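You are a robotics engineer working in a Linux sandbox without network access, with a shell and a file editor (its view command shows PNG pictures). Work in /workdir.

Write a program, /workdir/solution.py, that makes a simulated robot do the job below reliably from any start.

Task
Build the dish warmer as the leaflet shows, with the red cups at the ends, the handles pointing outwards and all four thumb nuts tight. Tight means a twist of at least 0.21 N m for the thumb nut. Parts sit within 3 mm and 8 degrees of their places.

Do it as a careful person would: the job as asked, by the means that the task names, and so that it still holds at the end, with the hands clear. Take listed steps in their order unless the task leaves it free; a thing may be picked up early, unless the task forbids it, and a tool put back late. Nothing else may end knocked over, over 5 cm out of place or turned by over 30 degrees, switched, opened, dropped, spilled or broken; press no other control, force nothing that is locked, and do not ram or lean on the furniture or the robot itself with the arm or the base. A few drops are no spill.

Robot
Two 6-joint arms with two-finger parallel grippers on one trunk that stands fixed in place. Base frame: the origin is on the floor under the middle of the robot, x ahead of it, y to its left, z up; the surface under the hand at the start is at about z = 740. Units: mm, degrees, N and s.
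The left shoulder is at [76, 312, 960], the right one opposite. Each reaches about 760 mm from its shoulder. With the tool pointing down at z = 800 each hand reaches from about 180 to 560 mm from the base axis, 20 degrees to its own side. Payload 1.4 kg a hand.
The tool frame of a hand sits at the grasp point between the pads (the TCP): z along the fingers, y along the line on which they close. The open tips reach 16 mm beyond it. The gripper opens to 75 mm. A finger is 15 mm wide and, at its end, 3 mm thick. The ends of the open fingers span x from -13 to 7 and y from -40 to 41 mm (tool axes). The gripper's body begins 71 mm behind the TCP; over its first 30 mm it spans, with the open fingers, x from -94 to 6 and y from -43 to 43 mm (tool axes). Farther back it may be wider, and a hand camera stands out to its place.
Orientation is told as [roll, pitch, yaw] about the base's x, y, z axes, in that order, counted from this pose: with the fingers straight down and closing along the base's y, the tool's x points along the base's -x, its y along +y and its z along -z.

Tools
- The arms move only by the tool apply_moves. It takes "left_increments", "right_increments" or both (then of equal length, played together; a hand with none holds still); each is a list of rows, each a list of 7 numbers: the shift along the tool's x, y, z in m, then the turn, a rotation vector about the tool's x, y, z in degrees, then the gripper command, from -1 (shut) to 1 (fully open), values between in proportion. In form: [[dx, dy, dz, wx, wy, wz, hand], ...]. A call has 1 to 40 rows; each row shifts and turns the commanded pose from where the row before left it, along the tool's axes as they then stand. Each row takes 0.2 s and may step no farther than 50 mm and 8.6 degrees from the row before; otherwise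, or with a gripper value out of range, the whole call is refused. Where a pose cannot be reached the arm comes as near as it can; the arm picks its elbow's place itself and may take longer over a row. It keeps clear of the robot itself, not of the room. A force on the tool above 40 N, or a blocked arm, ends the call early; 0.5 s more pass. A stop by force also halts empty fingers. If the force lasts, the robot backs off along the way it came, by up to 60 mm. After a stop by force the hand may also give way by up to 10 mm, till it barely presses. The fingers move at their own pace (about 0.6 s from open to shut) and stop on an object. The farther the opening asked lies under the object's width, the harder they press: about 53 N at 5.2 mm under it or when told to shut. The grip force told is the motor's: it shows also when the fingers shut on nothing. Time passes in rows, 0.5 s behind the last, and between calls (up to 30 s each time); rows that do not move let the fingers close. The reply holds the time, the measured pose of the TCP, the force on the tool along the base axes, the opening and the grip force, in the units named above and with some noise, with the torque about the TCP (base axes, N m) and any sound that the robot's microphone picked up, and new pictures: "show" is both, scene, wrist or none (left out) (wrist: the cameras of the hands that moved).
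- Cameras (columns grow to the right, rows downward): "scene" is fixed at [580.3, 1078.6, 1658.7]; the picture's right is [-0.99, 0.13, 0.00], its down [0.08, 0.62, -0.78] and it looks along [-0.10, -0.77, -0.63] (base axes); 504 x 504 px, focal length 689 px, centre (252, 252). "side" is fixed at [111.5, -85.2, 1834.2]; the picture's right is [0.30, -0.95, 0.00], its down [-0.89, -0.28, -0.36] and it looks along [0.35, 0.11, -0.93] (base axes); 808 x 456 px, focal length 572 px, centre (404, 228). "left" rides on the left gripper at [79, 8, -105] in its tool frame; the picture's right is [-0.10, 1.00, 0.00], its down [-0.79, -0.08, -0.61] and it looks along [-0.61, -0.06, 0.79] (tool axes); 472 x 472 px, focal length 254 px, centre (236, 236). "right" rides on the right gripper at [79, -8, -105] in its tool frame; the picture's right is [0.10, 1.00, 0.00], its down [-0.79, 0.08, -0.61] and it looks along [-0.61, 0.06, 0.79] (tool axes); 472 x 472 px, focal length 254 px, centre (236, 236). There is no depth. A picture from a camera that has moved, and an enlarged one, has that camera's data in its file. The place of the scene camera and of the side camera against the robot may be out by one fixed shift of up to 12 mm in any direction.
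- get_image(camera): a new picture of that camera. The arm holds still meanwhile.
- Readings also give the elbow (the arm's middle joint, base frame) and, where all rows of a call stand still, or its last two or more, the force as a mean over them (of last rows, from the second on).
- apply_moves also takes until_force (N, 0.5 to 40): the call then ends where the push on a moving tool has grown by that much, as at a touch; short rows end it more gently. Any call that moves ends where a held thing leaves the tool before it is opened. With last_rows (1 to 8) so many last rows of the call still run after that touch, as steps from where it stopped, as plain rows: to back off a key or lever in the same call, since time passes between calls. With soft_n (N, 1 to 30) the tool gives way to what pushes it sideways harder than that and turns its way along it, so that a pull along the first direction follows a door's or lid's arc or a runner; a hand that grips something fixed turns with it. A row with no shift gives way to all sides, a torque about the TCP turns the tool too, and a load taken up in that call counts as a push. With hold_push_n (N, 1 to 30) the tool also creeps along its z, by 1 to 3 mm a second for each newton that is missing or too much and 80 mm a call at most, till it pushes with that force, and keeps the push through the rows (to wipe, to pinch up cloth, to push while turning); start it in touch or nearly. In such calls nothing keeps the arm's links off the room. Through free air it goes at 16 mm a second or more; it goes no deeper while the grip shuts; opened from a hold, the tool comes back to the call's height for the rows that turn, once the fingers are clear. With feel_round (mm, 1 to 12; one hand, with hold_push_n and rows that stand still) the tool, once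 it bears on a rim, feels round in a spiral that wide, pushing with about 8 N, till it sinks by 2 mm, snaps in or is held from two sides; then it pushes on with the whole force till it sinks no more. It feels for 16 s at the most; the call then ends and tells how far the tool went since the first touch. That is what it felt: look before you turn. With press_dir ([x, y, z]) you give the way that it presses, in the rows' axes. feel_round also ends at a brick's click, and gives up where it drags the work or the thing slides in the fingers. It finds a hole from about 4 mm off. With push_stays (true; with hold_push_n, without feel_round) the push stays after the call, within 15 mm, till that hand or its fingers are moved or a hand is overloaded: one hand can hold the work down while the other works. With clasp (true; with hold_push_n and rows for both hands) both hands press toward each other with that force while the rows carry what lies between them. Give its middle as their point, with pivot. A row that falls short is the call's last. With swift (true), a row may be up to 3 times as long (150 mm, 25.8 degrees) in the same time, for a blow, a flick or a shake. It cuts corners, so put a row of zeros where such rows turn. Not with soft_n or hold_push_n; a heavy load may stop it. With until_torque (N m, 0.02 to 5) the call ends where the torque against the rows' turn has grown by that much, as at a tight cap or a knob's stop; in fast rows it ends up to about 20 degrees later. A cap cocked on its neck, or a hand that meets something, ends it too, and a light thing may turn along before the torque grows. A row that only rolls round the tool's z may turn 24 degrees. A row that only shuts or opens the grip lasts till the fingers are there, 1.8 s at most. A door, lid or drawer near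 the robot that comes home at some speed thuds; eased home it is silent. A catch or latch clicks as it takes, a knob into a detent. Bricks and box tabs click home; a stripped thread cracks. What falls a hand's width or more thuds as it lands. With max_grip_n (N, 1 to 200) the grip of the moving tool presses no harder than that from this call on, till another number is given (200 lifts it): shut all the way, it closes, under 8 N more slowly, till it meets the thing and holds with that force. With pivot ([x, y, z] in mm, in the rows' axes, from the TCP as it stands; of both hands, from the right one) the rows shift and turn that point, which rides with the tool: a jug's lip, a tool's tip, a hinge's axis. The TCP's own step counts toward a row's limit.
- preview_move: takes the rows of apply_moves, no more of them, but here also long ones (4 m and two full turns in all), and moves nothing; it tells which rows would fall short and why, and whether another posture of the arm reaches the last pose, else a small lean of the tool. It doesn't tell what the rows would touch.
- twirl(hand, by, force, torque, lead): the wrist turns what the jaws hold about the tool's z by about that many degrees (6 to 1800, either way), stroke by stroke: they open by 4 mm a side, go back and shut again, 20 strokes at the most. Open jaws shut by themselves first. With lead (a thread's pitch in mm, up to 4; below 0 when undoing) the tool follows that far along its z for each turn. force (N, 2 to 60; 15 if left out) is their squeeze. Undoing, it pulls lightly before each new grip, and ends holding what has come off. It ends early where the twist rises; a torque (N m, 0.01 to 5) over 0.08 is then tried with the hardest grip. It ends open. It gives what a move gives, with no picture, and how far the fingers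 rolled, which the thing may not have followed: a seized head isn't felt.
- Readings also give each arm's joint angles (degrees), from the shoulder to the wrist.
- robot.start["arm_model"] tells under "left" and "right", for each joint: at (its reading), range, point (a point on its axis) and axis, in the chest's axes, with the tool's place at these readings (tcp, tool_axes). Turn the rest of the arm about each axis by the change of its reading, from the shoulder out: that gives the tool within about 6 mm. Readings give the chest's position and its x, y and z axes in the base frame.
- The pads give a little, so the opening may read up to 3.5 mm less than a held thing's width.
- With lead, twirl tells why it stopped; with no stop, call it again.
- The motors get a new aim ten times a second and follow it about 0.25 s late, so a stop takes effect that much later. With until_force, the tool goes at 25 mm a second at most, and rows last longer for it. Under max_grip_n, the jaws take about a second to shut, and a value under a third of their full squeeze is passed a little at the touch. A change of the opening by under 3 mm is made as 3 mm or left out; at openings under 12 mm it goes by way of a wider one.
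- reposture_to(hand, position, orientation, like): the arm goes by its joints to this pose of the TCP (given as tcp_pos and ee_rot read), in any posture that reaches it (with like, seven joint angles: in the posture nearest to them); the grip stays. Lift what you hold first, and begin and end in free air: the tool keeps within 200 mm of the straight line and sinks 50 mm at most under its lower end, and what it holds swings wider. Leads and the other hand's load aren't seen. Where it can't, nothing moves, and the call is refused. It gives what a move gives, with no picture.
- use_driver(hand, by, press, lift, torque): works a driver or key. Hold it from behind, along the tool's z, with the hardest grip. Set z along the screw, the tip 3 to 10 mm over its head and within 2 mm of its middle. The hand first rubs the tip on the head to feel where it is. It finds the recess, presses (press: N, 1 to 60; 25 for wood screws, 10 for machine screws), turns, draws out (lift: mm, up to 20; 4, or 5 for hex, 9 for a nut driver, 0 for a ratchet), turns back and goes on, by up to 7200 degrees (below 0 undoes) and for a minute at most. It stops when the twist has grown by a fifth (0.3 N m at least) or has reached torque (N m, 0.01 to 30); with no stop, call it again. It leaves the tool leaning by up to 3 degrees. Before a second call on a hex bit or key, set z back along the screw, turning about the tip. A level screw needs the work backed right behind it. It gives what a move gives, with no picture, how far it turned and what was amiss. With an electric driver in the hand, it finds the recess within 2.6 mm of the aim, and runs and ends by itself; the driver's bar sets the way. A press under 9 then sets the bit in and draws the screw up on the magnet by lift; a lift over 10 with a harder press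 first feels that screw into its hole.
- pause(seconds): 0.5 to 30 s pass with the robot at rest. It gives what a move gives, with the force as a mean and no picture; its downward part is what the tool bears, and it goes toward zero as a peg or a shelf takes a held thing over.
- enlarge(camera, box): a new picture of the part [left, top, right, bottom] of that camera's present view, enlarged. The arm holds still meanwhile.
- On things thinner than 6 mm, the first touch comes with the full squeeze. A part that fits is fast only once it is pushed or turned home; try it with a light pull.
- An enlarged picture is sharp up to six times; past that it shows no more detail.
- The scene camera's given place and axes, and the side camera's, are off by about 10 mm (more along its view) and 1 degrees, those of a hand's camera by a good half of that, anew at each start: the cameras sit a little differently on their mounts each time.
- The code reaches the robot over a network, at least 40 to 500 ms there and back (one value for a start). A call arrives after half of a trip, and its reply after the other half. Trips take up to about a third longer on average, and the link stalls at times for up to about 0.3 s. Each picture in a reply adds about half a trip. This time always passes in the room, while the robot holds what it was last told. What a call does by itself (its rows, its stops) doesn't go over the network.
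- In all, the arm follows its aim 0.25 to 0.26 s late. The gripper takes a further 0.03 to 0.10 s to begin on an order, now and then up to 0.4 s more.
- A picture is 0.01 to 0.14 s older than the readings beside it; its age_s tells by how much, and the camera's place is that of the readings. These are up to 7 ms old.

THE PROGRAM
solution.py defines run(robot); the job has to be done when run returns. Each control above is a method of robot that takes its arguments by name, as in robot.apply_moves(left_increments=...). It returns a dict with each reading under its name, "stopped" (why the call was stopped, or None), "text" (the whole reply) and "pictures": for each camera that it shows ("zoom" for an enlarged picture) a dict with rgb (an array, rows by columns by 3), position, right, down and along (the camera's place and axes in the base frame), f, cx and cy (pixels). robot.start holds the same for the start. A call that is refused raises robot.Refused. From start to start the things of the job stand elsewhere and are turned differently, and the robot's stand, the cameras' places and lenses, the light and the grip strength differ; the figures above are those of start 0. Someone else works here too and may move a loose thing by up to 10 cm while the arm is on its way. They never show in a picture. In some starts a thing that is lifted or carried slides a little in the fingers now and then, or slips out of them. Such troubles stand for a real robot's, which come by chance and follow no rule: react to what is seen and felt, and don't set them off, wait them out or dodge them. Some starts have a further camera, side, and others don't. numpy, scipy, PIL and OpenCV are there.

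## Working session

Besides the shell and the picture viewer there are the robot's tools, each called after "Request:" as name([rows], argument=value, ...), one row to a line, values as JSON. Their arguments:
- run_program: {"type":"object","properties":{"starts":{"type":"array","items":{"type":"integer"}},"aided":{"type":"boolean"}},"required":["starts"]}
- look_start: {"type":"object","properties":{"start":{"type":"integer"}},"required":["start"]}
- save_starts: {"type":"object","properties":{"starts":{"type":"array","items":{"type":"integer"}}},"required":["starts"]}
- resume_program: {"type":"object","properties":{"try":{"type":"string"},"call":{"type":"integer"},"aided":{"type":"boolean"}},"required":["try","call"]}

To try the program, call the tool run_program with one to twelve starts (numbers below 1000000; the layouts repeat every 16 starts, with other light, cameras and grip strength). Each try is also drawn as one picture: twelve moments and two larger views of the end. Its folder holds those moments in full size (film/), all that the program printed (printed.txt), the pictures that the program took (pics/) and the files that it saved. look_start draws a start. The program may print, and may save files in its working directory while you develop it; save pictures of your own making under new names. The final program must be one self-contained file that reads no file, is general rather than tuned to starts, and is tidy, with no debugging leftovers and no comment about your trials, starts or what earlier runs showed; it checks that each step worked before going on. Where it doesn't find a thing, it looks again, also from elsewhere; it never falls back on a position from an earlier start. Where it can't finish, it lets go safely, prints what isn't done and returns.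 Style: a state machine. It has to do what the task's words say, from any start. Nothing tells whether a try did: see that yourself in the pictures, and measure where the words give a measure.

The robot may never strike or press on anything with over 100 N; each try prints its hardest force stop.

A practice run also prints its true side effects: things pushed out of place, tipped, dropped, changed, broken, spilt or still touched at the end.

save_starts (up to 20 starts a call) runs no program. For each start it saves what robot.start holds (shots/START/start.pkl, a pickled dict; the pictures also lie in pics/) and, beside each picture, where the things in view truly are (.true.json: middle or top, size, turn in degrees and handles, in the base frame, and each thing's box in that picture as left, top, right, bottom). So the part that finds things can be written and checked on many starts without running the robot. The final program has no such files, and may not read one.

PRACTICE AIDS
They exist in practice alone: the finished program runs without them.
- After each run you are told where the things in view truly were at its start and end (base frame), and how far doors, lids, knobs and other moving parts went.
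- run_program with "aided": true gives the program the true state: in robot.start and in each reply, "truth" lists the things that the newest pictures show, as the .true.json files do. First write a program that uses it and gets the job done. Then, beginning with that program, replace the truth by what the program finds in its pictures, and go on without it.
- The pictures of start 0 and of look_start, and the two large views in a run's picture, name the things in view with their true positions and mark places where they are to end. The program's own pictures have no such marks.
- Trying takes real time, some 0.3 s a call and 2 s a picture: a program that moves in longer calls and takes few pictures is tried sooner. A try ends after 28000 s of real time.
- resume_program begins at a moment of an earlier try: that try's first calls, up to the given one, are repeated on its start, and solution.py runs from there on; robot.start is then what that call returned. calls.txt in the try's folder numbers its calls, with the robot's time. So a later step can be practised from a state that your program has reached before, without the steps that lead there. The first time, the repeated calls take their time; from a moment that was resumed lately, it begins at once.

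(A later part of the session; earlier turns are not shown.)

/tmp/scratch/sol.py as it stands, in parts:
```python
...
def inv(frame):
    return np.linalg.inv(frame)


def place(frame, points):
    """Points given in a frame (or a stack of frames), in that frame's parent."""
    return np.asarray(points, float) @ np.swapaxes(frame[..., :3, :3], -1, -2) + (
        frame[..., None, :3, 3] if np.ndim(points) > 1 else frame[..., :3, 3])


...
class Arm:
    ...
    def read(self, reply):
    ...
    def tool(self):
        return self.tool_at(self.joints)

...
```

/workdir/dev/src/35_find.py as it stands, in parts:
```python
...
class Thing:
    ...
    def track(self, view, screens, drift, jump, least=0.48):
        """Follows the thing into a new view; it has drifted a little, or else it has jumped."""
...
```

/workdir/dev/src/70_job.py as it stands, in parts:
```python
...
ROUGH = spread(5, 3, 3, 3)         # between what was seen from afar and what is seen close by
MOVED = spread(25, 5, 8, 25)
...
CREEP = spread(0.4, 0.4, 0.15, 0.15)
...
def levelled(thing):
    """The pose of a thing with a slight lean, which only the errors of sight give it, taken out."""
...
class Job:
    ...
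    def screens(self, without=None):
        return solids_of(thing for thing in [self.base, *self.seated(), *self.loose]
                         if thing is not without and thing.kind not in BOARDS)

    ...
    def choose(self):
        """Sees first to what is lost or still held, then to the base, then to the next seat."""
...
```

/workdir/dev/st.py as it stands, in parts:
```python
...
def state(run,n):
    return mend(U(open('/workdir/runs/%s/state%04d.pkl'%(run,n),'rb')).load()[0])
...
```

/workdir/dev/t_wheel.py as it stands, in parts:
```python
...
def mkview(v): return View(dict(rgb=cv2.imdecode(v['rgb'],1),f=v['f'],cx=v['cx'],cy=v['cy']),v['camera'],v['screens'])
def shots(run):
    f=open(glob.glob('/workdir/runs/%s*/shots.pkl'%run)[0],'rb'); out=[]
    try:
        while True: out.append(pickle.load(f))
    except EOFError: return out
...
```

Request:
run_program(starts=[145,146,147,149,150,151,153,154,155,157,158,159])

```text
start 145: the program ran to its end; ended at 2154 s after 1044 calls; force stops 0; side effects: none; picture: runs/043_start145/film.png
truly, at the start (base frame, mm): warmer base middle [498.0, -50.0, 792.0], turned -90.0 degrees; top grid middle [637.0, -71.0, 746.0], turned -91.0 degrees; candle cup middle [365.0, 329.0, 750.0], turned -114.0 degrees; tea light middle [536.0, 390.0, 756.0], turned -90.0 degrees; candle cup middle [447.0, 405.0, 758.0], turned -127.0 degrees; tea light middle [532.0, 333.0, 756.0], turned -167.0 degrees; candle cup middle [387.0, 163.0, 750.0], turned 140.0 degrees; tea light middle [536.0, 250.0, 756.0], turned -90.0 degrees; candle cup middle [446.0, 253.0, 758.0], turned -149.0 degrees; tea light middle [536.0, 180.0, 756.0], turned -90.0 degrees; china pillar middle [627.0, 435.0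, 767.0], turned -24.0 degrees; china pillar middle [667.0, 356.0, 749.0], turned 97.0 degrees; china pillar middle [642.0, 143.0, 767.0], turned -110.0 degrees; china pillar middle [606.0, 214.0, 775.0], turned 4.0 degrees; wooden handle middle [558.0, -285.0, 756.0], turned -90.0 degrees; wooden handle middle [626.0, -447.0, 756.0], turned 92.0 degrees
truly, at the end (base frame, mm): warmer base middle [335.0, 2.0, 792.0], turned -90.0 degrees; top grid middle [334.0, 2.0, 815.0], turned -90.0 degrees; candle cup middle [345.0, 93.0, 764.0], turned 102.0 degrees; tea light middle [348.0, -28.0, 774.0], turned -135.0 degrees; candle cup middle [348.0, -28.0, 764.0], turned 179.0 degrees; tea light middle [347.0, 33.0, 774.0], turned 142.0 degrees; candle cup middle [347.0, 33.0, 764.0], turned 109.0 degrees; tea light middle [345.0, 93.0, 774.0], turned -102.0 degrees; candle cup middle [347.0, -88.0, 764.0], turned 134.0 degrees; tea light middle [348.0, -89.0, 774.0], turned 86.0 degrees; china pillar middle [289.0, 147.0, 781.0], turned -170.0 degrees; china pillar middle [291.0, -142.0, 781.0], turned 20.0 degrees; china pillar middle [381.0, -143.0, 781.0], turned -137.0 degrees; china pillar middle [378.0, 148.0, 781.0], turned 58.0 degrees; wooden handle middle [336.0, -162.0, 829.0], turned -90.0 degrees; wooden handle middle [333.0, 167.0, 829.0], turned 90.0 degrees
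The dish warmer is built, and its four nuts are tight.

start 146: the program ran to its end; ended at 1923 s after 938 calls; force stops 0; side effects: none; picture: runs/043_start146/film.png
truly, at the start (base frame, mm): warmer base middle [498.0, -50.0, 792.0], turned -90.0 degrees; top grid middle [660.0, -39.0, 746.0], turned -90.0 degrees; candle cup middle [464.0, 320.0, 758.0], turned -90.0 degrees; tea light middle [536.0, 390.0, 756.0], turned -90.0 degrees; candle cup middle [457.0, 403.0, 758.0], turned 139.0 degrees; tea light middle [536.0, 320.0, 756.0], turned -90.0 degrees; candle cup middle [403.0, 162.0, 750.0], turned 108.0 degrees; tea light middle [536.0, 250.0, 756.0], turned -90.0 degrees; candle cup middle [401.0, 239.0, 750.0], turned 177.0 degrees; tea light middle [541.0, 156.0, 756.0], turned 37.0 degrees; china pillar middle [592.0, 418.0, 775.0], turned 82.0 degrees; china pillar middle [580.0, 338.0, 775.0], turned 17.0 degrees; china pillar middle [596.0, 164.0, 775.0], turned -63.0 degrees; china pillar middle [600.0, 214.0, 775.0], turned 24.0 degrees; wooden handle middle [558.0, -285.0, 756.0], turned -90.0 degrees; wooden handle middle [617.0, -428.0, 756.0], turned -157.0 degrees
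truly, at the end (base frame, mm): warmer base middle [356.0, -55.0, 792.0], turned -93.0 degrees; top grid middle [356.0, -55.0, 815.0], turned -93.0 degrees; candle cup middle [374.0, 34.0, 764.0], turned -126.0 degrees; tea light middle [367.0, -86.0, 774.0], turned 8.0 degrees; candle cup middle [367.0, -86.0, 764.0], turned 72.0 degrees; tea light middle [371.0, -25.0, 774.0], turned -137.0 degrees; candle cup middle [371.0, -26.0, 764.0], turned -55.0 degrees; tea light middle [374.0, 34.0, 774.0], turned -129.0 degrees; candle cup middle [364.0, -146.0, 764.0], turned -174.0 degrees; tea light middle [364.0, -146.0, 774.0], turned -157.0 degrees; china pillar middle [318.0, 92.0, 781.0], turned -53.0 degrees; china pillar middle [409.0, 87.0, 781.0], turned -10.0 degrees; china pillar middle [304.0, -197.0, 781.0], turned -125.0 degrees; china pillar middle [394.0, -202.0, 781.0], turned -20.0 degrees; wooden handle middle [349.0, -220.0, 829.0], turned -93.0 degrees; wooden handle middle [365.0, 110.0, 829.0], turned 87.0 degrees
The dish warmer is built, and its four nuts are tight.

start 147: the program ran to its end; ended at 1952 s after 1026 calls; force stops 0; side effects: none; picture: runs/043_start147/film.png
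truly, at the start (base frame, mm): warmer base middle [462.0, 48.0, 792.0], turned -106.0 degrees; top grid middle [656.0, 68.0, 746.0], turned -88.0 degrees; candle cup middle [363.0, 343.0, 750.0], turned 104.0 degrees; tea light middle [527.0, 522.0, 756.0], turned -84.0 degrees; candle cup middle [464.0, 490.0, 758.0], turned -90.0 degrees; tea light middle [536.0, 420.0, 756.0], turned -90.0 degrees; candle cup middle [436.0, 285.0, 758.0], turned -88.0 degrees; tea light middle [536.0, 350.0, 756.0], turned -90.0 degrees; candle cup middle [464.0, 350.0, 758.0], turned -90.0 degrees; tea light middle [644.0, 370.0, 748.0], turned 81.0 degrees; china pillar middle [632.0, 532.0, 767.0], turned 92.0 degrees; china pillar middle [602.0, 455.0, 775.0], turned 103.0 degrees; china pillar middle [642.0, 281.0, 767.0], turned 85.0 degrees; china pillar middle [596.0, 374.0, 775.0], turned 115.0 degrees; wooden handle middle [558.0, -185.0, 756.0], turned -90.0 degrees; wooden handle middle [558.0, -278.0, 756.0], turned -90.0 degrees
truly, at the end (base frame, mm): warmer base middle [333.0, -1.0, 792.0], turned -92.0 degrees; top grid middle [332.0, -1.0, 815.0], turned -92.0 degrees; candle cup middle [348.0, 89.0, 764.0], turned -35.0 degrees; tea light middle [344.0, -32.0, 774.0], turned -7.0 degrees; candle cup middle [345.0, -31.0, 764.0], turned -154.0 degrees; tea light middle [347.0, 29.0, 774.0], turned -153.0 degrees; candle cup middle [346.0, 29.0, 764.0], turned 41.0 degrees; tea light middle [348.0, 89.0, 774.0], turned -130.0 degrees; candle cup middle [342.0, -92.0, 764.0], turned -151.0 degrees; tea light middle [342.0, -93.0, 774.0], turned 16.0 degrees; china pillar middle [283.0, -144.0, 781.0], turned -3.0 degrees; china pillar middle [294.0,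 145.0, 781.0], turned -26.0 degrees; china pillar middle [372.0, -147.0, 781.0], turned 41.0 degrees; china pillar middle [383.0, 142.0, 781.0], turned 148.0 degrees; wooden handle middle [338.0, 163.0, 829.0], turned 88.0 degrees; wooden handle middle [328.0, -166.0, 829.0], turned -92.0 degrees
The dish warmer is built, and its four nuts are tight.

start 149: the program ran to its end; ended at 1777 s after 944 calls; force stops 0; side effects: none; picture: runs/043_start149/film.png
truly, at the start (base frame, mm): warmer base middle [452.0, 79.0, 792.0], turned -3.0 degrees; top grid middle [703.0, 0.0, 746.0], turned -90.0 degrees; candle cup middle [514.0, 370.0, 758.0], turned -90.0 degrees; tea light middle [586.0, 440.0, 756.0], turned -90.0 degrees; candle cup middle [514.0, 440.0, 758.0], turned -90.0 degrees; tea light middle [586.0, 370.0, 756.0], turned -90.0 degrees; candle cup middle [514.0, 230.0, 758.0], turned -90.0 degrees; tea light middle [586.0, 300.0, 756.0], turned -90.0 degrees; candle cup middle [514.0, 300.0, 758.0], turned -90.0 degrees; tea light middle [586.0, 230.0, 756.0], turned -90.0 degrees; china pillar middle [668.0, 519.0, 749.0], turned -6.0 degrees; china pillar middle [636.0, 382.0, 775.0], turned -51.0 degrees; china pillar middle [661.0, 322.0, 775.0], turned 100.0 degrees; china pillar middle [636.0, 183.0, 767.0], turned 160.0 degrees; wooden handle middle [594.0, -235.0, 756.0], turned -86.0 degrees; wooden handle middle [679.0, -368.0, 755.0], turned -28.0 degrees
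truly, at the end (base frame, mm): warmer base middle [348.0, 3.0, 792.0], turned 92.0 degrees; top grid middle [348.0, 4.0, 815.0], turned -88.0 degrees; candle cup middle [332.0, 93.0, 764.0], turned 57.0 degrees; tea light middle [332.0, 92.0, 774.0], turned -63.0 degrees; candle cup middle [335.0, 31.0, 764.0], turned 50.0 degrees; tea light middle [335.0, 31.0, 774.0], turned -65.0 degrees; candle cup middle [338.0, -28.0, 764.0], turned -137.0 degrees; tea light middle [340.0, -87.0, 774.0], turned -145.0 degrees; candle cup middle [340.0, -88.0, 764.0], turned -151.0 degrees; tea light middle [338.0, -29.0, 774.0], turned -142.0 degrees; china pillar middle [387.0, 149.0, 781.0], turned -117.0 degrees; china pillar middle [400.0, -141.0, 781.0], turned -115.0 degrees; china pillar middle [298.0, 147.0, 781.0], turned 144.0 degrees; china pillar middle [310.0, -143.0, 781.0], turned 134.0 degrees; wooden handle middle [341.0, 167.0, 829.0], turned 92.0 degrees; wooden handle middle [356.0, -162.0, 829.0], turned -88.0 degrees
The dish warmer is built, and its four nuts are tight.

start 150: the program ran to its end; ended at 1945 s after 983 calls; force stops 0; side effects: none; picture: runs/043_start150/film.png
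truly, at the start (base frame, mm): warmer base middle [478.0, -53.0, 792.0], turned -91.0 degrees; top grid middle [643.0, -57.0, 746.0], turned -93.0 degrees; candle cup middle [377.0, 237.0, 750.0], turned -60.0 degrees; tea light middle [504.0, 392.0, 756.0], turned 102.0 degrees; candle cup middle [429.0, 433.0, 756.0], turned 134.0 degrees; tea light middle [536.0, 320.0, 756.0], turned -90.0 degrees; candle cup middle [449.0, 189.0, 758.0], turned 1.0 degrees; tea light middle [536.0, 250.0, 756.0], turned -90.0 degrees; candle cup middle [464.0, 250.0, 758.0], turned -90.0 degrees; tea light middle [536.0, 180.0, 756.0], turned -90.0 degrees; china pillar middle [556.0, 459.0, 749.0], turned 23.0 degrees; china pillar middle [657.0, 324.0, 749.0], turned -89.0 degrees; china pillar middle [574.0, 105.0, 749.0], turned -4.0 degrees; china pillar middle [644.0, 227.0, 767.0], turned -2.0 degrees; wooden handle middle [556.0, -286.0, 756.0], turned -93.0 degrees; wooden handle middle [550.0, -379.0, 756.0], turned -93.0 degrees
truly, at the end (base frame, mm): warmer base middle [342.0, -10.0, 792.0], turned -92.0 degrees; top grid middle [341.0, -11.0, 815.0], turned -93.0 degrees; candle cup middle [358.0, 79.0, 764.0], turned -157.0 degrees; tea light middle [359.0, 80.0, 774.0], turned 60.0 degrees; candle cup middle [353.0, -41.0, 764.0], turned 54.0 degrees; tea light middle [356.0, 20.0, 774.0], turned -136.0 degrees; candle cup middle [356.0, 20.0, 764.0], turned 160.0 degrees; tea light middle [353.0, -41.0, 774.0], turned 61.0 degrees; candle cup middle [349.0, -101.0, 764.0], turned -92.0 degrees; tea light middle [349.0, -101.0, 774.0], turned -129.0 degrees; china pillar middle [291.0, -153.0, 781.0], turned 164.0 degrees; china pillar middle [303.0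, 137.0, 781.0], turned 31.0 degrees; china pillar middle [380.0, -157.0, 781.0], turned -144.0 degrees; china pillar middle [393.0, 133.0, 781.0], turned -101.0 degrees; wooden handle middle [335.0, -175.0, 829.0], turned -92.0 degrees; wooden handle middle [349.0, 155.0, 829.0], turned 87.0 degrees
The dish warmer is built, and its four nuts are tight.

start 151: the program ran to its end; ended at 2083 s after 1065 calls; force stops 0; side effects: none; picture: runs/043_start151/film.png
truly, at the start (base frame, mm): warmer base middle [497.0, -152.0, 792.0], turned -89.0 degrees; top grid middle [653.0, -150.0, 746.0], turned -90.0 degrees; candle cup middle [371.0, 207.0, 750.0], turned -34.0 degrees; tea light middle [536.0, 290.0, 756.0], turned -90.0 degrees; candle cup middle [455.0, 337.0, 755.0], turned -174.0 degrees; tea light middle [473.0, 273.0, 756.0], turned 89.0 degrees; candle cup middle [387.0, 102.0, 750.0], turned 171.0 degrees; tea light middle [536.0, 150.0, 756.0], turned -90.0 degrees; candle cup middle [459.0, 132.0, 758.0], turned -33.0 degrees; tea light middle [543.0, 83.0, 756.0], turned 152.0 degrees; china pillar middle [579.0, 260.0, 775.0], turned 172.0 degrees; china pillar middle [516.0, 202.0, 775.0], turned 109.0 degrees; china pillar middle [654.0, 195.0, 767.0], turned 45.0 degrees; china pillar middle [643.0, 115.0, 767.0], turned 26.0 degrees; wooden handle middle [558.0, -385.0, 756.0], turned -90.0 degrees; wooden handle middle [633.0, -530.0, 755.0], turned 16.0 degrees
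truly, at the end (base frame, mm): warmer base middle [345.0, 3.0, 792.0], turned -90.0 degrees; top grid middle [344.0, 3.0, 815.0], turned -90.0 degrees; candle cup middle [357.0, -88.0, 764.0], turned -52.0 degrees; tea light middle [357.0, 32.0, 774.0], turned -134.0 degrees; candle cup middle [357.0, -28.0, 764.0], turned 137.0 degrees; tea light middle [357.0, 93.0, 774.0], turned -124.0 degrees; candle cup middle [357.0, 32.0, 764.0], turned 152.0 degrees; tea light middle [357.0, -28.0, 774.0], turned 88.0 degrees; candle cup middle [357.0, 93.0, 764.0], turned -31.0 degrees; china pillar middle [390.0, 148.0, 781.0], turned 70.0 degrees; china pillar middle [300.0, 148.0, 781.0], turned -58.0 degrees; china pillar middle [389.0, -142.0, 781.0], turned 23.0 degrees; china pillar middle [300.0, -142.0, 781.0], turned -14.0 degrees; wooden handle middle [345.0, -162.0, 829.0], turned -90.0 degrees; wooden handle middle [345.0, 168.0, 829.0], turned 90.0 degrees; candle snuffer middle [301.0, 3.0, 772.0], turned 126.0 degrees
The dish warmer is built, and its four nuts are tight.

start 153: the program ran to its end; ended at 1843 s after 933 calls; force stops 0; side effects: none; picture: runs/043_start153/film.png
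truly, at the start (base frame, mm): warmer base middle [494.0, -44.0, 792.0], turned -93.0 degrees; top grid middle [659.0, -46.0, 746.0], turned -89.0 degrees; candle cup middle [365.0, 229.0, 750.0], turned 76.0 degrees; tea light middle [631.0, 346.0, 754.0], turned -8.0 degrees; candle cup middle [479.0, 412.0, 758.0], turned -123.0 degrees; tea light middle [536.0, 320.0, 756.0], turned -90.0 degrees; candle cup middle [449.0, 182.0, 758.0], turned 154.0 degrees; tea light middle [642.0, 286.0, 748.0], turned 71.0 degrees; candle cup middle [464.0, 250.0, 758.0], turned -90.0 degrees; tea light middle [561.0, 197.0, 756.0], turned -126.0 degrees; china pillar middle [585.0, 421.0, 775.0], turned -65.0 degrees; china pillar middle [580.0, 371.0, 775.0], turned -13.0 degrees; china pillar middle [643.0, 199.0, 767.0], turned -122.0 degrees; china pillar middle [541.0, 251.0, 775.0], turned 62.0 degrees; wooden handle middle [578.0, -280.0, 756.0], turned 70.0 degrees; wooden handle middle [558.0, -378.0, 756.0], turned -90.0 degrees
truly, at the end (base frame, mm): warmer base middle [332.0, -9.0, 792.0], turned -92.0 degrees; top grid middle [332.0, -9.0, 815.0], turned -92.0 degrees; candle cup middle [347.0, 81.0, 764.0], turned -20.0 degrees; tea light middle [342.0, -99.0, 774.0], turned -50.0 degrees; candle cup middle [344.0, -38.0, 764.0], turned -17.0 degrees; tea light middle [347.0, 82.0, 774.0], turned -131.0 degrees; candle cup middle [345.0, 21.0, 764.0], turned -61.0 degrees; tea light middle [343.0, -38.0, 774.0], turned 16.0 degrees; candle cup middle [342.0, -99.0, 764.0], turned -110.0 degrees; tea light middle [345.0, 21.0, 774.0], turned -150.0 degrees; china pillar middle [374.0, -155.0, 781.0], turned -130.0 degrees; china pillar middle [291.0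, 138.0, 781.0], turned -151.0 degrees; china pillar middle [283.0, -152.0, 781.0], turned 169.0 degrees; china pillar middle [381.0, 135.0, 781.0], turned 29.0 degrees; wooden handle middle [336.0, 156.0, 829.0], turned 88.0 degrees; wooden handle middle [328.0, -174.0, 829.0], turned -92.0 degrees
The dish warmer is built, and its four nuts are tight.

start 154: the program ran to its end; ended at 1881 s after 910 calls; force stops 0; side effects: none; picture: runs/043_start154/film.png
truly, at the start (base frame, mm): warmer base middle [497.0, 0.0, 792.0], turned -91.0 degrees; top grid middle [651.0, -14.0, 746.0], turned -94.0 degrees; candle cup middle [348.0, 285.0, 750.0], turned 8.0 degrees; tea light middle [536.0, 440.0, 756.0], turned -90.0 degrees; candle cup middle [458.0, 408.0, 758.0], turned 91.0 degrees; tea light middle [563.0, 373.0, 756.0], turned -84.0 degrees; candle cup middle [420.0, 212.0, 755.0], turned 172.0 degrees; tea light middle [536.0, 300.0, 756.0], turned -90.0 degrees; candle cup middle [464.0, 300.0, 758.0], turned -90.0 degrees; tea light middle [536.0, 230.0, 756.0], turned -90.0 degrees; china pillar middle [611.0, 416.0, 775.0], turned 119.0 degrees; china pillar middle [661.0, 365.0, 749.0], turned 88.0 degrees; china pillar middle [614.0, 301.0, 775.0], turned 84.0 degrees; china pillar middle [669.0, 227.0, 749.0], turned -84.0 degrees; wooden handle middle [542.0, -234.0, 756.0], turned 87.0 degrees; wooden handle middle [558.0, -328.0, 756.0], turned -90.0 degrees
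truly, at the end (base frame, mm): warmer base middle [356.0, 0.0, 792.0], turned -90.0 degrees; top grid middle [355.0, 0.0, 815.0], turned -90.0 degrees; candle cup middle [367.0, -90.0, 764.0], turned 67.0 degrees; tea light middle [368.0, -30.0, 774.0], turned -4.0 degrees; candle cup middle [368.0, 30.0, 764.0], turned 43.0 degrees; tea light middle [367.0, -90.0, 774.0], turned -160.0 degrees; candle cup middle [368.0, -30.0, 764.0], turned 17.0 degrees; tea light middle [368.0, 91.0, 774.0], turned -109.0 degrees; candle cup middle [369.0, 91.0, 764.0], turned 56.0 degrees; tea light middle [369.0, 30.0, 774.0], turned -127.0 degrees; china pillar middle [311.0, 145.0, 781.0], turned -5.0 degrees; china pillar middle [311.0, -144.0, 781.0], turned 105.0 degrees; china pillar middle [402.0, 144.0, 781.0], turned 136.0 degrees; china pillar middle [399.0, -145.0, 781.0], turned -52.0 degrees; wooden handle middle [357.0, 165.0, 829.0], turned 89.0 degrees; wooden handle middle [355.0, -165.0, 829.0], turned -90.0 degrees
The dish warmer is built, and its four nuts are tight.

start 155: the program ran to its end; ended at 2164 s after 1055 calls; force stops 0; side effects: none; picture: runs/043_start155/film.png
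truly, at the start (base frame, mm): warmer base middle [504.0, -53.0, 792.0], turned -90.0 degrees; top grid middle [654.0, -60.0, 746.0], turned -92.0 degrees; candle cup middle [369.0, 316.0, 750.0], turned -130.0 degrees; tea light middle [573.0, 379.0, 756.0], turned 32.0 degrees; candle cup middle [469.0, 434.0, 756.0], turned -172.0 degrees; tea light middle [536.0, 320.0, 756.0], turned -90.0 degrees; candle cup middle [489.0, 181.0, 758.0], turned -90.0 degrees; tea light middle [536.0, 250.0, 756.0], turned -90.0 degrees; candle cup middle [391.0, 196.0, 750.0], turned -21.0 degrees; tea light middle [643.0, 206.0, 748.0], turned -98.0 degrees; china pillar middle [662.0, 394.0, 749.0], turned -90.0 degrees; china pillar middle [593.0, 320.0, 775.0], turned -90.0 degrees; china pillar middle [595.0, 115.0, 749.0], turned -29.0 degrees; china pillar middle [568.0, 199.0, 775.0], turned 92.0 degrees; wooden handle middle [549.0, -273.0, 756.0], turned 95.0 degrees; wooden handle middle [552.0, -377.0, 756.0], turned -90.0 degrees
truly, at the end (base frame, mm): warmer base middle [350.0, -17.0, 792.0], turned -88.0 degrees; top grid middle [350.0, -18.0, 815.0], turned -88.0 degrees; candle cup middle [365.0, -106.0, 764.0], turned 135.0 degrees; tea light middle [363.0, -46.0, 774.0], turned -20.0 degrees; candle cup middle [363.0, -46.0, 764.0], turned 72.0 degrees; tea light middle [360.0, 13.0, 774.0], turned -143.0 degrees; candle cup middle [361.0, 14.0, 764.0], turned 51.0 degrees; tea light middle [361.0, 74.0, 774.0], turned 46.0 degrees; candle cup middle [360.0, 74.0, 764.0], turned -29.0 degrees; tea light middle [365.0, -105.0, 774.0], turned -139.0 degrees; china pillar middle [400.0, -161.0, 781.0], turned 0.0 degrees; china pillar middle [300.0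, 126.0, 781.0], turned -59.0 degrees; china pillar middle [310.0, -164.0, 781.0], turned -92.0 degrees; china pillar middle [390.0, 129.0, 781.0], turned 126.0 degrees; wooden handle middle [345.0, 147.0, 829.0], turned 92.0 degrees; wooden handle middle [356.0, -182.0, 829.0], turned -88.0 degrees
The dish warmer is built, and its four nuts are tight.

start 157: the program ran to its end; ended at 1905 s after 971 calls; force stops 0; side effects: none; picture: runs/043_start157/film.png
truly, at the start (base frame, mm): warmer base middle [474.0, -11.0, 792.0], turned -90.0 degrees; top grid middle [651.0, -10.0, 746.0], turned -92.0 degrees; candle cup middle [380.0, 361.0, 750.0], turned -56.0 degrees; tea light middle [536.0, 440.0, 756.0], turned -90.0 degrees; candle cup middle [424.0, 463.0, 756.0], turned 20.0 degrees; tea light middle [536.0, 370.0, 756.0], turned -90.0 degrees; candle cup middle [464.0, 230.0, 758.0], turned -90.0 degrees; tea light middle [508.0, 309.0, 756.0], turned -167.0 degrees; candle cup middle [399.0, 265.0, 750.0], turned -2.0 degrees; tea light middle [536.0, 230.0, 756.0], turned -90.0 degrees; china pillar middle [594.0, 412.0, 775.0], turned -89.0 degrees; china pillar middle [466.0, 388.0, 775.0], turned -165.0 degrees; china pillar middle [667.0, 287.0, 749.0], turned 87.0 degrees; china pillar middle [609.0, 206.0, 775.0], turned -160.0 degrees; wooden handle middle [558.0, -235.0, 756.0], turned -90.0 degrees; wooden handle middle [558.0, -328.0, 756.0], turned -90.0 degrees
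truly, at the end (base frame, mm): warmer base middle [357.0, -4.0, 792.0], turned -91.0 degrees; top grid middle [356.0, -5.0, 815.0], turned -91.0 degrees; candle cup middle [368.0, -95.0, 764.0], turned -33.0 degrees; tea light middle [368.0, -95.0, 774.0], turned -166.0 degrees; candle cup middle [370.0, 27.0, 764.0], turned -97.0 degrees; tea light middle [370.0, 27.0, 774.0], turned -126.0 degrees; candle cup middle [369.0, -35.0, 764.0], turned 38.0 degrees; tea light middle [371.0, 87.0, 774.0], turned -32.0 degrees; candle cup middle [371.0, 86.0, 764.0], turned -160.0 degrees; tea light middle [369.0, -35.0, 774.0], turned -140.0 degrees; china pillar middle [314.0, 143.0, 781.0], turned -36.0 degrees; china pillar middle [404.0, 140.0, 781.0], turned 153.0 degrees; china pillar middle [309.0, -147.0, 781.0], turned 103.0 degrees; china pillar middle [399.0, -150.0, 781.0], turned 157.0 degrees; wooden handle middle [354.0, -169.0, 829.0], turned -91.0 degrees; wooden handle middle [361.0, 161.0, 829.0], turned 89.0 degrees
The dish warmer is built, and its four nuts are tight.

start 158: the program ran to its end; ended at 2014 s after 929 calls; force stops 0; side effects: none; picture: runs/043_start158/film.png
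truly, at the start (base frame, mm): warmer base middle [469.0, -46.0, 792.0], turned -86.0 degrees; top grid middle [640.0, -56.0, 746.0], turned -85.0 degrees; candle cup middle [367.0, 295.0, 750.0], turned 32.0 degrees; tea light middle [530.0, 431.0, 754.0], turned 152.0 degrees; candle cup middle [423.0, 390.0, 756.0], turned 70.0 degrees; tea light middle [550.0, 327.0, 756.0], turned 97.0 degrees; candle cup middle [393.0, 198.0, 750.0], turned -57.0 degrees; tea light middle [536.0, 250.0, 756.0], turned -90.0 degrees; candle cup middle [464.0, 250.0, 758.0], turned -90.0 degrees; tea light middle [560.0, 191.0, 756.0], turned -38.0 degrees; china pillar middle [593.0, 390.0, 775.0], turned -90.0 degrees; china pillar middle [616.0, 342.0, 775.0], turned 173.0 degrees; china pillar middle [637.0, 195.0, 767.0], turned 115.0 degrees; china pillar middle [616.0, 154.0, 775.0], turned -137.0 degrees; wooden handle middle [563.0, -284.0, 756.0], turned -91.0 degrees; wooden handle middle [561.0, -377.0, 756.0], turned -91.0 degrees
truly, at the end (base frame, mm): warmer base middle [342.0, -12.0, 792.0], turned -89.0 degrees; top grid middle [342.0, -12.0, 815.0], turned -89.0 degrees; candle cup middle [353.0, 79.0, 764.0], turned -96.0 degrees; tea light middle [356.0, -102.0, 774.0], turned 35.0 degrees; candle cup middle [356.0, -41.0, 764.0], turned -71.0 degrees; tea light middle [355.0, 19.0, 774.0], turned 66.0 degrees; candle cup middle [355.0, 19.0, 764.0], turned 119.0 degrees; tea light middle [354.0, 78.0, 774.0], turned -119.0 degrees; candle cup middle [357.0, -101.0, 764.0], turned -134.0 degrees; tea light middle [356.0, -40.0, 774.0], turned -77.0 degrees; china pillar middle [384.0, 134.0, 781.0], turned -56.0 degrees; china pillar middle [295.0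, 133.0, 781.0], turned 35.0 degrees; china pillar middle [301.0, -158.0, 781.0], turned 35.0 degrees; china pillar middle [390.0, -156.0, 781.0], turned -175.0 degrees; wooden handle middle [347.0, -176.0, 829.0], turned -89.0 degrees; wooden handle middle [339.0, 153.0, 829.0], turned 91.0 degrees
The dish warmer is built, and its four nuts are tight.

start 159: the program ran to its end; ended at 1910 s after 1018 calls; force stops 0; side effects: none; picture: runs/043_start159/film.png
truly, at the start (base frame, mm): warmer base middle [491.0, -52.0, 792.0], turned -88.0 degrees; top grid middle [647.0, -48.0, 746.0], turned -92.0 degrees; candle cup middle [464.0, 320.0, 758.0], turned -90.0 degrees; tea light middle [530.0, 433.0, 754.0], turned 75.0 degrees; candle cup middle [442.0, 434.0, 756.0], turned -152.0 degrees; tea light middle [561.0, 332.0, 756.0], turned 47.0 degrees; candle cup middle [396.0, 167.0, 750.0], turned -125.0 degrees; tea light middle [536.0, 250.0, 756.0], turned -90.0 degrees; candle cup middle [393.0, 249.0, 750.0], turned -108.0 degrees; tea light middle [536.0, 194.0, 756.0], turned -4.0 degrees; china pillar middle [664.0, 343.0, 749.0], turned -95.0 degrees; china pillar middle [527.0, 383.0, 775.0], turned 3.0 degrees; china pillar middle [645.0, 273.0, 767.0], turned 58.0 degrees; china pillar middle [642.0, 169.0, 767.0], turned -138.0 degrees; wooden handle middle [599.0, -267.0, 756.0], turned 88.0 degrees; wooden handle middle [601.0, -387.0, 756.0], turned 82.0 degrees
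truly, at the end (base frame, mm): warmer base middle [339.0, 16.0, 792.0], turned -88.0 degrees; top grid middle [338.0, 15.0, 815.0], turned -88.0 degrees; candle cup middle [354.0, -73.0, 764.0], turned -133.0 degrees; tea light middle [355.0, -73.0, 774.0], turned -17.0 degrees; candle cup middle [352.0, -13.0, 764.0], turned 141.0 degrees; tea light middle [353.0, -13.0, 774.0], turned -7.0 degrees; candle cup middle [350.0, 47.0, 764.0], turned 95.0 degrees; tea light middle [347.0, 107.0, 774.0], turned 53.0 degrees; candle cup middle [348.0, 107.0, 764.0], turned 118.0 degrees; tea light middle [350.0, 47.0, 774.0], turned -16.0 degrees; china pillar middle [298.0, -130.0, 781.0], turned 21.0 degrees; china pillar middle [379.0, 162.0, 781.0], turned -86.0 degrees; china pillar middle [288.0, 160.0, 781.0], turned -51.0 degrees; china pillar middle [388.0, -127.0, 781.0], turned 169.0 degrees; wooden handle middle [344.0, -149.0, 829.0], turned -88.0 degrees; wooden handle middle [333.0, 181.0, 829.0], turned 92.0 degrees
The dish warmer is built, and its four nuts are tight.
```

```bash
cd /workdir; cp -r dev/src /tmp/src_043; grep -nE "SETBACK|CRASH" runs/043_start*/log.txt | cut -c5-150; grep -h AUDIT runs/043_start*/log.txt | paste - - - - | sed 's/AUDIT/|/g' | cut -c1-220; grep -hE "sound|crack|thud" runs/043_start*/text.txt | cut -c1-200 | sed 's/^[0-9]* //' | sort | uniq -c | sort -rn | head
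```

```text
/043_start145/log.txt:1396:SETBACK the thumb nut does not go into its seat
/043_start146/log.txt:424:SETBACK the snuffer has slipped out of the hand
/043_start147/log.txt:366:SETBACK the tea light is not where it was
/043_start147/log.txt:964:SETBACK the thumb nut does not go into its seat
/043_start150/log.txt:1057:SETBACK the thumb nut is not where it was
/043_start151/log.txt:301:SETBACK the tea light does not sit right
/043_start151/log.txt:906:SETBACK the grid does not go into its seat
/043_start155/log.txt:106:SETBACK the red cup is not where it was
/043_start155/log.txt:240:SETBACK the fingers have missed the red cup
/043_start155/log.txt:785:SETBACK the grid has slipped out of the hand
/043_start157/log.txt:508:SETBACK the pillar does not sit right
| 0.6:0.38	| 0.7:0.43	| 0.3:0.32 0.8:0.48	| 0.5:0.34 0.9:0.55
| 0.6:0.43	| 0.6:0.28 0.8:0.34 1.1:0.40	| 0.9:0.53	| 0.3:0.35 0.4:0.45
| 1.0:0.41	| 0.2:0.43	| 1.6:0.22 1.5:0.21 1.6:0.28 0.9:0.29 0.6:0.36	| 0.9:0.52
| 1.8:0.36 0.6:0.40	| 0.3:0.46	| 0.9:0.38	| 0.8:0.45
| 1.1:0.37	| 1.5:0.19 1.8:0.30 0.5:0.27 1.0:0.34 1.2:0.37	| 1.1:0.48	| 0.6:0.52
| 1.4:0.23 1.7:0.20 1.7:0.29 1.5:0.41	| 0.7:0.43	| 2.2:0.25 1.2:0.47	| 3.3:0.18 2.8:0.32 1.5:0.33 2.0:0.45
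| 0.7:0.61	| 0.3:0.34 0.3:0.42	| 0.7:0.41	| 1.5:0.34 1.5:0.36 2.2:0.32 1.5:0.37
| 0.9:0.56	| 1.5:0.53	| 2.0:0.19 2.1:0.24 1.3:0.38	| 0.5:0.32 1.3:0.35 0.8:0.39
| 1.0:0.51	| 1.3:0.35 1.0:0.45	| 1.8:0.37	| 1.1:0.28 1.3:0.34 1.0:0.40
| 0.4:0.41	| 0.9:0.34 0.8:0.35 1.0:0.41	| 0.6:0.45	| 0.4:0.29 0.8:0.48
| 1.8:0.14 1.8:0.24 1.3:0.28 1.0:0.39	| 0.6:0.32 0.8:0.31 0.9:0.40	| 0.5:0.52	| 0.9:0.10 1.0:0.18 1.3:0.23 1.0:0.30 0.6:0.28
| 2.7:0.32 2.1:0.21 1.7:0.30 1.4:0.38	| 1.1:0.53	| 1.5:0.23 1.3:0.29 0.9:0.35 0.8:0.36 0.4:0.39	| 1.0:0.23 1.4:0.24 1.8:0.24 0.4:0.32 1.2:0.32
```

View /workdir/runs/043_start151/film.png

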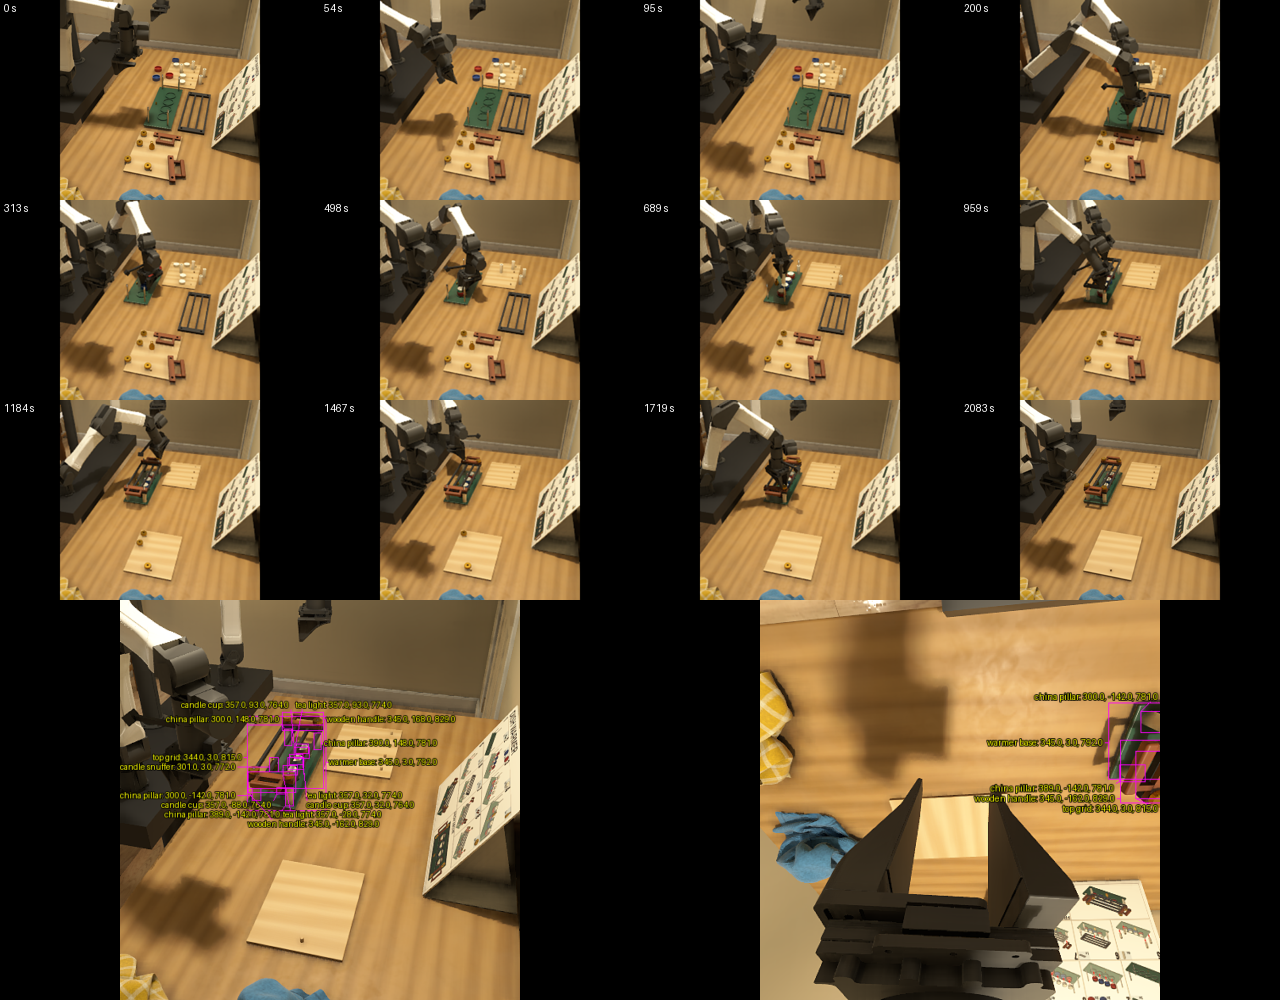

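```bash
cd /workdir; sed -n '96,108p;222,275p' runs/043_start155/log.txt | cut -c1-175; grep -n -A12 "plan red cup left 0.06" runs/041_start139/log.txt | cut -c1-175
```

```text
    right 2 touch miss [ 3.53  4.02  4.21  0.87 -0.27  0.42] lead [ 0.03 -1.21  0.   -1.    5.96  1.21] F [2.3, 2.4, -2.5] w 7.60
    left 5 free miss [ 1.09  0.89  0.84 -0.12 -0.3  -0.  ] lead [-0.03 -0.81 -1.22  0.89 -0.04  0.58] F [-0.6, -0.6, -3.3] w 17.60
    right 5 free miss [ 0.98  0.23  0.76  0.13 -0.26  0.07] lead [-0.2  -1.31 -1.09  0.9  -0.04 -0.68] F [-1.0, 1.1, -2.6] w 17.60
    track base sup 0.79 seen 0.96 ev 514 [ 1.98  3.89 -1.14  0.26  0.01  1.04] #18
== CHOOSE call 86 t 174.50 cpu 44.19
  plan red cup left 0.01 direct [398. 186. 750.] lean 0/0 put [362.  64. 778.]
== PICK call 86 t 174.50 cpu 44.65
    right 18 free miss [ 4.26 -0.46  3.96 -0.5  -0.78  0.38] lead [-0.67 -1.    0.87  0.6  -0.93  0.76] F [4.1, -2.2, 2.1] w 17.60
    left 12 free miss [ 2.3  -2.34 -1.85 -0.09  0.19 -0.21] lead [-0.47  0.19 -0.2   0.54 -0.74 -0.78] F [-6.1, -0.2, -0.3] w 60.80
    track red cup sup 0.16 seen 0.81 ev 24 [45.42 25.93  3.7   1.26  2.01  0.02] #19
SETBACK the red cup is not where it was
== RECOVER call 90 t 185.00 cpu 45.00
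    left 7 touch miss [ 2.08  0.44  1.13 -0.07 -0.34 -0.31] lead [-0.12 -1.56 -0.67  0.73 -0.    0.37] F [-0.4, -0.8, -2.8] w 68.80
    in hand [ 0.41 -0.2  14.23] [-0.26  0.   -0.97]
    track base sup 0.62 seen 0.22 ev 166 [-0.95  1.55 -0.71  0.22  0.45  0.19] #53
    offset [ 1.3   0.91 -1.66] tilt 0.48
    left 4 free miss [-0.57  0.6  -0.53 -0.14 -0.14 -0.  ] lead [-0.01 -1.53 -1.84  1.32 -0.02  0.01] F [-0.1, -0.1, -4.3] w 55.80
== CHECK call 158 t 309.80 cpu 53.59
    track base sup 0.66 seen 0.29 ev 231 [ 2.2   0.92  1.41  0.08 -0.05  0.21] #54
    track blue cup sup 0.86 seen 0.90 ev 143 [ 0.14 -0.4  -1.1  -0.2  -0.77 -0.  ] #55
  checked blue cup True [ 0.12 -0.36 -1.06 -0.19 -0.75 -0.  ]
== CHOOSE call 159 t 309.80 cpu 53.94
== CHOOSE call 159 t 309.80 cpu 53.94
  plan red cup left 0.10 direct [373. 309. 754.] lean 14/23 put [ 363. -113.  778.]
== PICK call 159 t 309.80 cpu 54.21
    left 11 free miss [-0.48 -0.75 -2.1  -0.05  0.6   0.17] lead [-0.35  0.39  0.99  0.51 -0.85  1.08] F [0.0, -0.1, 1.3] w 60.80
    track red cup sup 0.79 seen 1.00 ev 147 [ 3.44 -2.88 -6.19 -6.87 -9.71  0.14] #56
    left 5 free miss [ 3.59 -1.25  0.93  0.18 -0.58  0.27] lead [-0.61  1.07  0.88 -0.16 -1.11 -0.15] F [0.4, -0.2, 2.4] w 60.80
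    left 2 touch miss [ 4.43 -1.03  0.94  0.07 -0.8  -0.49] lead [-0.49  0.98  1.04 -0.33 -0.83  0.55] F [1.0, -2.2, 4.9] w 60.80
    left 2 touch miss [ 3.93 -0.83  2.    0.15 -0.74 -0.19] lead [-0.5  -1.27  0.95  1.02 -0.1  -0.73] F [5.4, -1.3, -2.4] w 60.80
    gripped [18.4] 47
SETBACK the fingers have missed the red cup
== RECOVER call 166 t 322.90 cpu 54.34
    left 7 touch miss [ 2.31 -1.04 -0.08  0.17 -0.34 -0.27] lead [-0.55 -1.37 -0.94  1.08 -1.    0.82] F [0.3, -1.2, -3.7] w 26.40
== CHOOSE call 171 t 329.80 cpu 54.36
== SEARCH call 171 t 329.80 cpu 54.36
    left 32 free miss [ 0.23 -0.58 -1.68  0.09  0.37 -0.37] lead [-0.56 -1.07  0.68  0.96 -1.23 -0.68] F [2.6, 4.4, -0.5] w 0.00
  likely [(np.float64(0.24), array([373., 309., 754.])), (np.float64(0.4), array([ 365., -116.,  764.])), (np.float64(0.4), array([ 365., -116.,  768.]))]
  searched red cup [(np.float64(0.65), array([380., 322., 765.]), 84)]
    left 19 free miss [ 1.24 -2.22 -0.49 -0.31 -0.26 -0.16] lead [ 0.06  1.   -0.97  1.03  1.07  0.77] F [-6.6, 3.4, -0.9] w 0.00
  likely [(np.float64(0.26), array([373., 309., 754.])), (np.float64(0.4), array([ 365., -116.,  764.])), (np.float64(0.4), array([ 365., -116.,  768.]))]
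  searched red cup [(np.float64(0.67), array([383., 318., 760.]), 86)]
    left 10 free miss [-1.44 -1.88 -3.5   0.06  0.71  0.14] lead [-0.47  1.05 -0.97 -0.26 -1.2   1.33] F [-4.9, -4.3, 0.4] w 0.00
  likely [(np.float64(0.23), array([373., 309., 754.])), (np.float64(0.4), array([ 365., -116.,  764.])), (np.float64(0.4), array([ 365., -116.,  768.]))]
  searched red cup [(np.float64(0.75), array([385., 308., 764.]), 88)]
    left 27 free miss [-0.53 -0.62 -1.04  0.16  0.37  0.27] lead [ 0.2   0.56  1.14 -1.2   1.18  1.02] F [-1.2, 0.1, 2.4] w 0.00
  likely [(np.float64(0.21), array([373., 309., 754.])), (np.float64(0.4), array([ 365., -116.,  764.])), (np.float64(0.4), array([ 365., -116.,  768.]))]
  searched red cup [(np.float64(0.74), array([385., 308., 764.]), 88)]
== CHOOSE call 179 t 354.40 cpu 55.30
  plan red cup left 0.21 relay [385. 308. 763.] lean 15/42 put [477. -96. 767.]
== PICK call 179 t 354.40 cpu 56.89
    left 22 free miss [ 2.82  0.44  1.02  0.07 -0.38 -0.04] lead [-0.24  1.02 -0.42 -0.92 -0.91 -0.83] F [-7.9, -2.3, 0.7] w 61.40
    track red cup sup 0.76 seen 1.00 ev 95 [-2.43  0.57 -0.44  1.08 -2.04  0.17] #61
    left 5 free miss [-1.53 -0.95 -0.29  0.06  0.1   0.04] lead [ 0.11  1.4   0.22 -0.56 -0.89 -0.62] F [0.2, 0.7, 2.6] w 61.40
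    left 2 touch miss [ 2.15  1.45 -0.24  0.07 -0.37 -0.11] lead [-0.1   1.09 -0.75 -0.64 -0.09  0.57] F [-5.1, -0.8, 2.4] w 61.40
    left 1 touch miss [ 2.09 -0.57  0.31 -0.29 -0.3   0.06] lead [ 0.26 -1.99  1.06 -0.03 -0.55 -0.83] F [7.5, 1.0, -3.6] w 61.40
    gripped [45.8] 47
    left 6 free miss [ 3.72  1.73 -0.7   0.41 -0.62 -0.42] lead [-0.26 -2.07 -0.47  1.    0.45  0.5 ] F [-0.4, -0.9, -3.9] w 45.80
    track red cup sup 0.69 seen 0.76 ev 64 [ 0.44 -1.28  0.93  1.34 -2.67  0.15] #62
    in hand [-4.17  0.09  9.51] [-0.95  0.   -0.31]
== SET_DOWN call 188 t 374.10 cpu 57.49
    left 19 free miss [-4.59  5.19 -4.36  1.    0.81  0.01] lead [ 0.27  1.52 -2.06 -1.41 -1.03  0.62] F [-6.1, 4.4, 1.3] w 45.80
    track red cup sup 0.70 seen 0.74 ev 63 [ 0.62 -4.38 -0.79  2.83  0.37  0.24] #63
    left 6 touch miss [-2.19  1.43  1.02  0.55  0.25 -0.18] lead [-0.33  1.63  0.57 -1.64 -1.02  0.55] F [-0.4, -0.7, 2.6] w 45.80
    left 4 free miss [ 1.29 -1.96  1.67 -0.28 -0.26 -0.12] lead [-0.04 -2.06 -0.67  0.77  0.08 -0.04] F [-0.4, 0.0, -3.2] w 55.80
== CHOOSE call 194 t 387.30 cpu 57.78
  plan red cup right 0.02 direct [ 478. -104.  750.] lean 0/0 put [ 365. -116.  778.]
212:  plan red cup left 0.06 direct [371. 309. 754.] lean 14/22 put [ 360. -116.  778.]
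213-== PICK call 145 t 265.20 cpu 33.42
214-    left 11 free miss [-6.09 -0.44 -1.69 -0.01  0.72  0.12] lead [-0.26  1.38 -0.32  0.67 -0.9   0.95] F [-0.1, -0.7, 1.5] w 60.80
215-    track red cup sup 0.84 seen 1.00 ev 155 [  5.41  -1.33  -6.24  -5.06 -10.49   0.12] #51
216-    left 5 free miss [ 1.4  -1.16  2.76  0.29 -0.19 -0.26] lead [-0.14  1.45  0.97 -1.23 -1.16 -0.74] F [-0.1, 0.3, 3.9] w 60.80
217-    left 3 touch miss [ 1.41 -0.72  0.69  0.05 -0.37 -0.17] lead [-0.4   1.17  0.68 -0.5  -0.88 -0.01] F [0.4, -0.3, 4.0] w 60.80
218-    gripped [18.5] 47
219-SETBACK the fingers have missed the red cup
220-== RECOVER call 151 t 275.60 cpu 33.50
221-    left 7 touch miss [ 0.35 -2.25  0.02  0.26 -0.38 -0.34] lead [-0.78 -0.88 -1.49  1.27 -1.12  0.96] F [-0.1, -1.3, -3.7] w 26.30
222-== CHOOSE call 156 t 281.90 cpu 33.52
223-== SEARCH call 156 t 281.90 cpu 33.52
224-    left 18 free miss [ 1.85 -0.28  0.41 -0.31 -0.09  0.3 ] lead [ 0.57 -0.83  0.05  0.91  1.08 -0.81] F [4.0, 0.8, 0.1] w 0.00
```

```bash
cd /workdir; cat > /tmp/t.py <<'E'
import sys; sys.argv=['x','--']
exec(open('/workdir/dev/t_wheel.py').read().split('K=[RED')[0])
for run,call,n in (('043_start155',159,56),('041_start139',145,51)):
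    job=state(run,call); job.choose(); p=job.plan; t=p.thing; S=shots(run); V=mkview(S[n])
    print(run,'survey',t.frame[:3,3],t.frame[:3,2],t.merit); g=inv(t.frame)@p.pick; print('grasp',g[:3,3],'y',g[:3,1],'z',g[:3,2])
    seen=replace(t,doubt=ROUGH); seen.track(V,job.screens(t),CREEP,MOVED,least=.6); print('fit',S[n]['frame'][:3,3],S[n]['frame'][:3,2]); print('seen',seen.frame[:3,3],seen.frame[:3,2]); seen.frame=levelled(seen); tool=seen.frame@g
    print('tool',tool[:3,3],'y',tool[:3,1],'z',tool[:3,2],'tips',place(tool,[[0,30,16],[0,-30,16]]))
E
python3 /tmp/t.py
```

```text
043_start155 survey [372.51 309.43 754.35] [ 0.17 -0.11  0.98] 0.6389045480848454
grasp [ 2.38  2.49 13.31] y [ 0.72 -0.69  0.  ] z [-0.26 -0.28 -0.92]
fit [375.96 306.55 748.16] [0.   0.01 1.  ]
seen [375.95 306.56 748.19] [0.   0.02 1.  ]
tool [374.28 309.57 761.51] y [0.87 0.49 0.  ] z [ 0.19 -0.33 -0.92] tips [[403.48 318.79 746.72]
 [351.03 289.65 746.72]]
041_start139 survey [371.45 309.01 754.39] [ 0.18 -0.08  0.98] 0.6738768074817694
grasp [ 1.99  2.81 13.31] y [ 0.82 -0.58 -0.  ] z [-0.22 -0.31 -0.92]
fit [376.86 307.67 748.15] [-0.    0.01  1.  ]
seen [376.88 307.66 748.14] [-0.    0.01  1.  ]
tool [374.77 310.38 761.46] y [ 0.79  0.61 -0.  ] z [ 0.23 -0.3  -0.92] tips [[402.21 323.96 746.67]
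 [354.84 287.13 746.67]]
```

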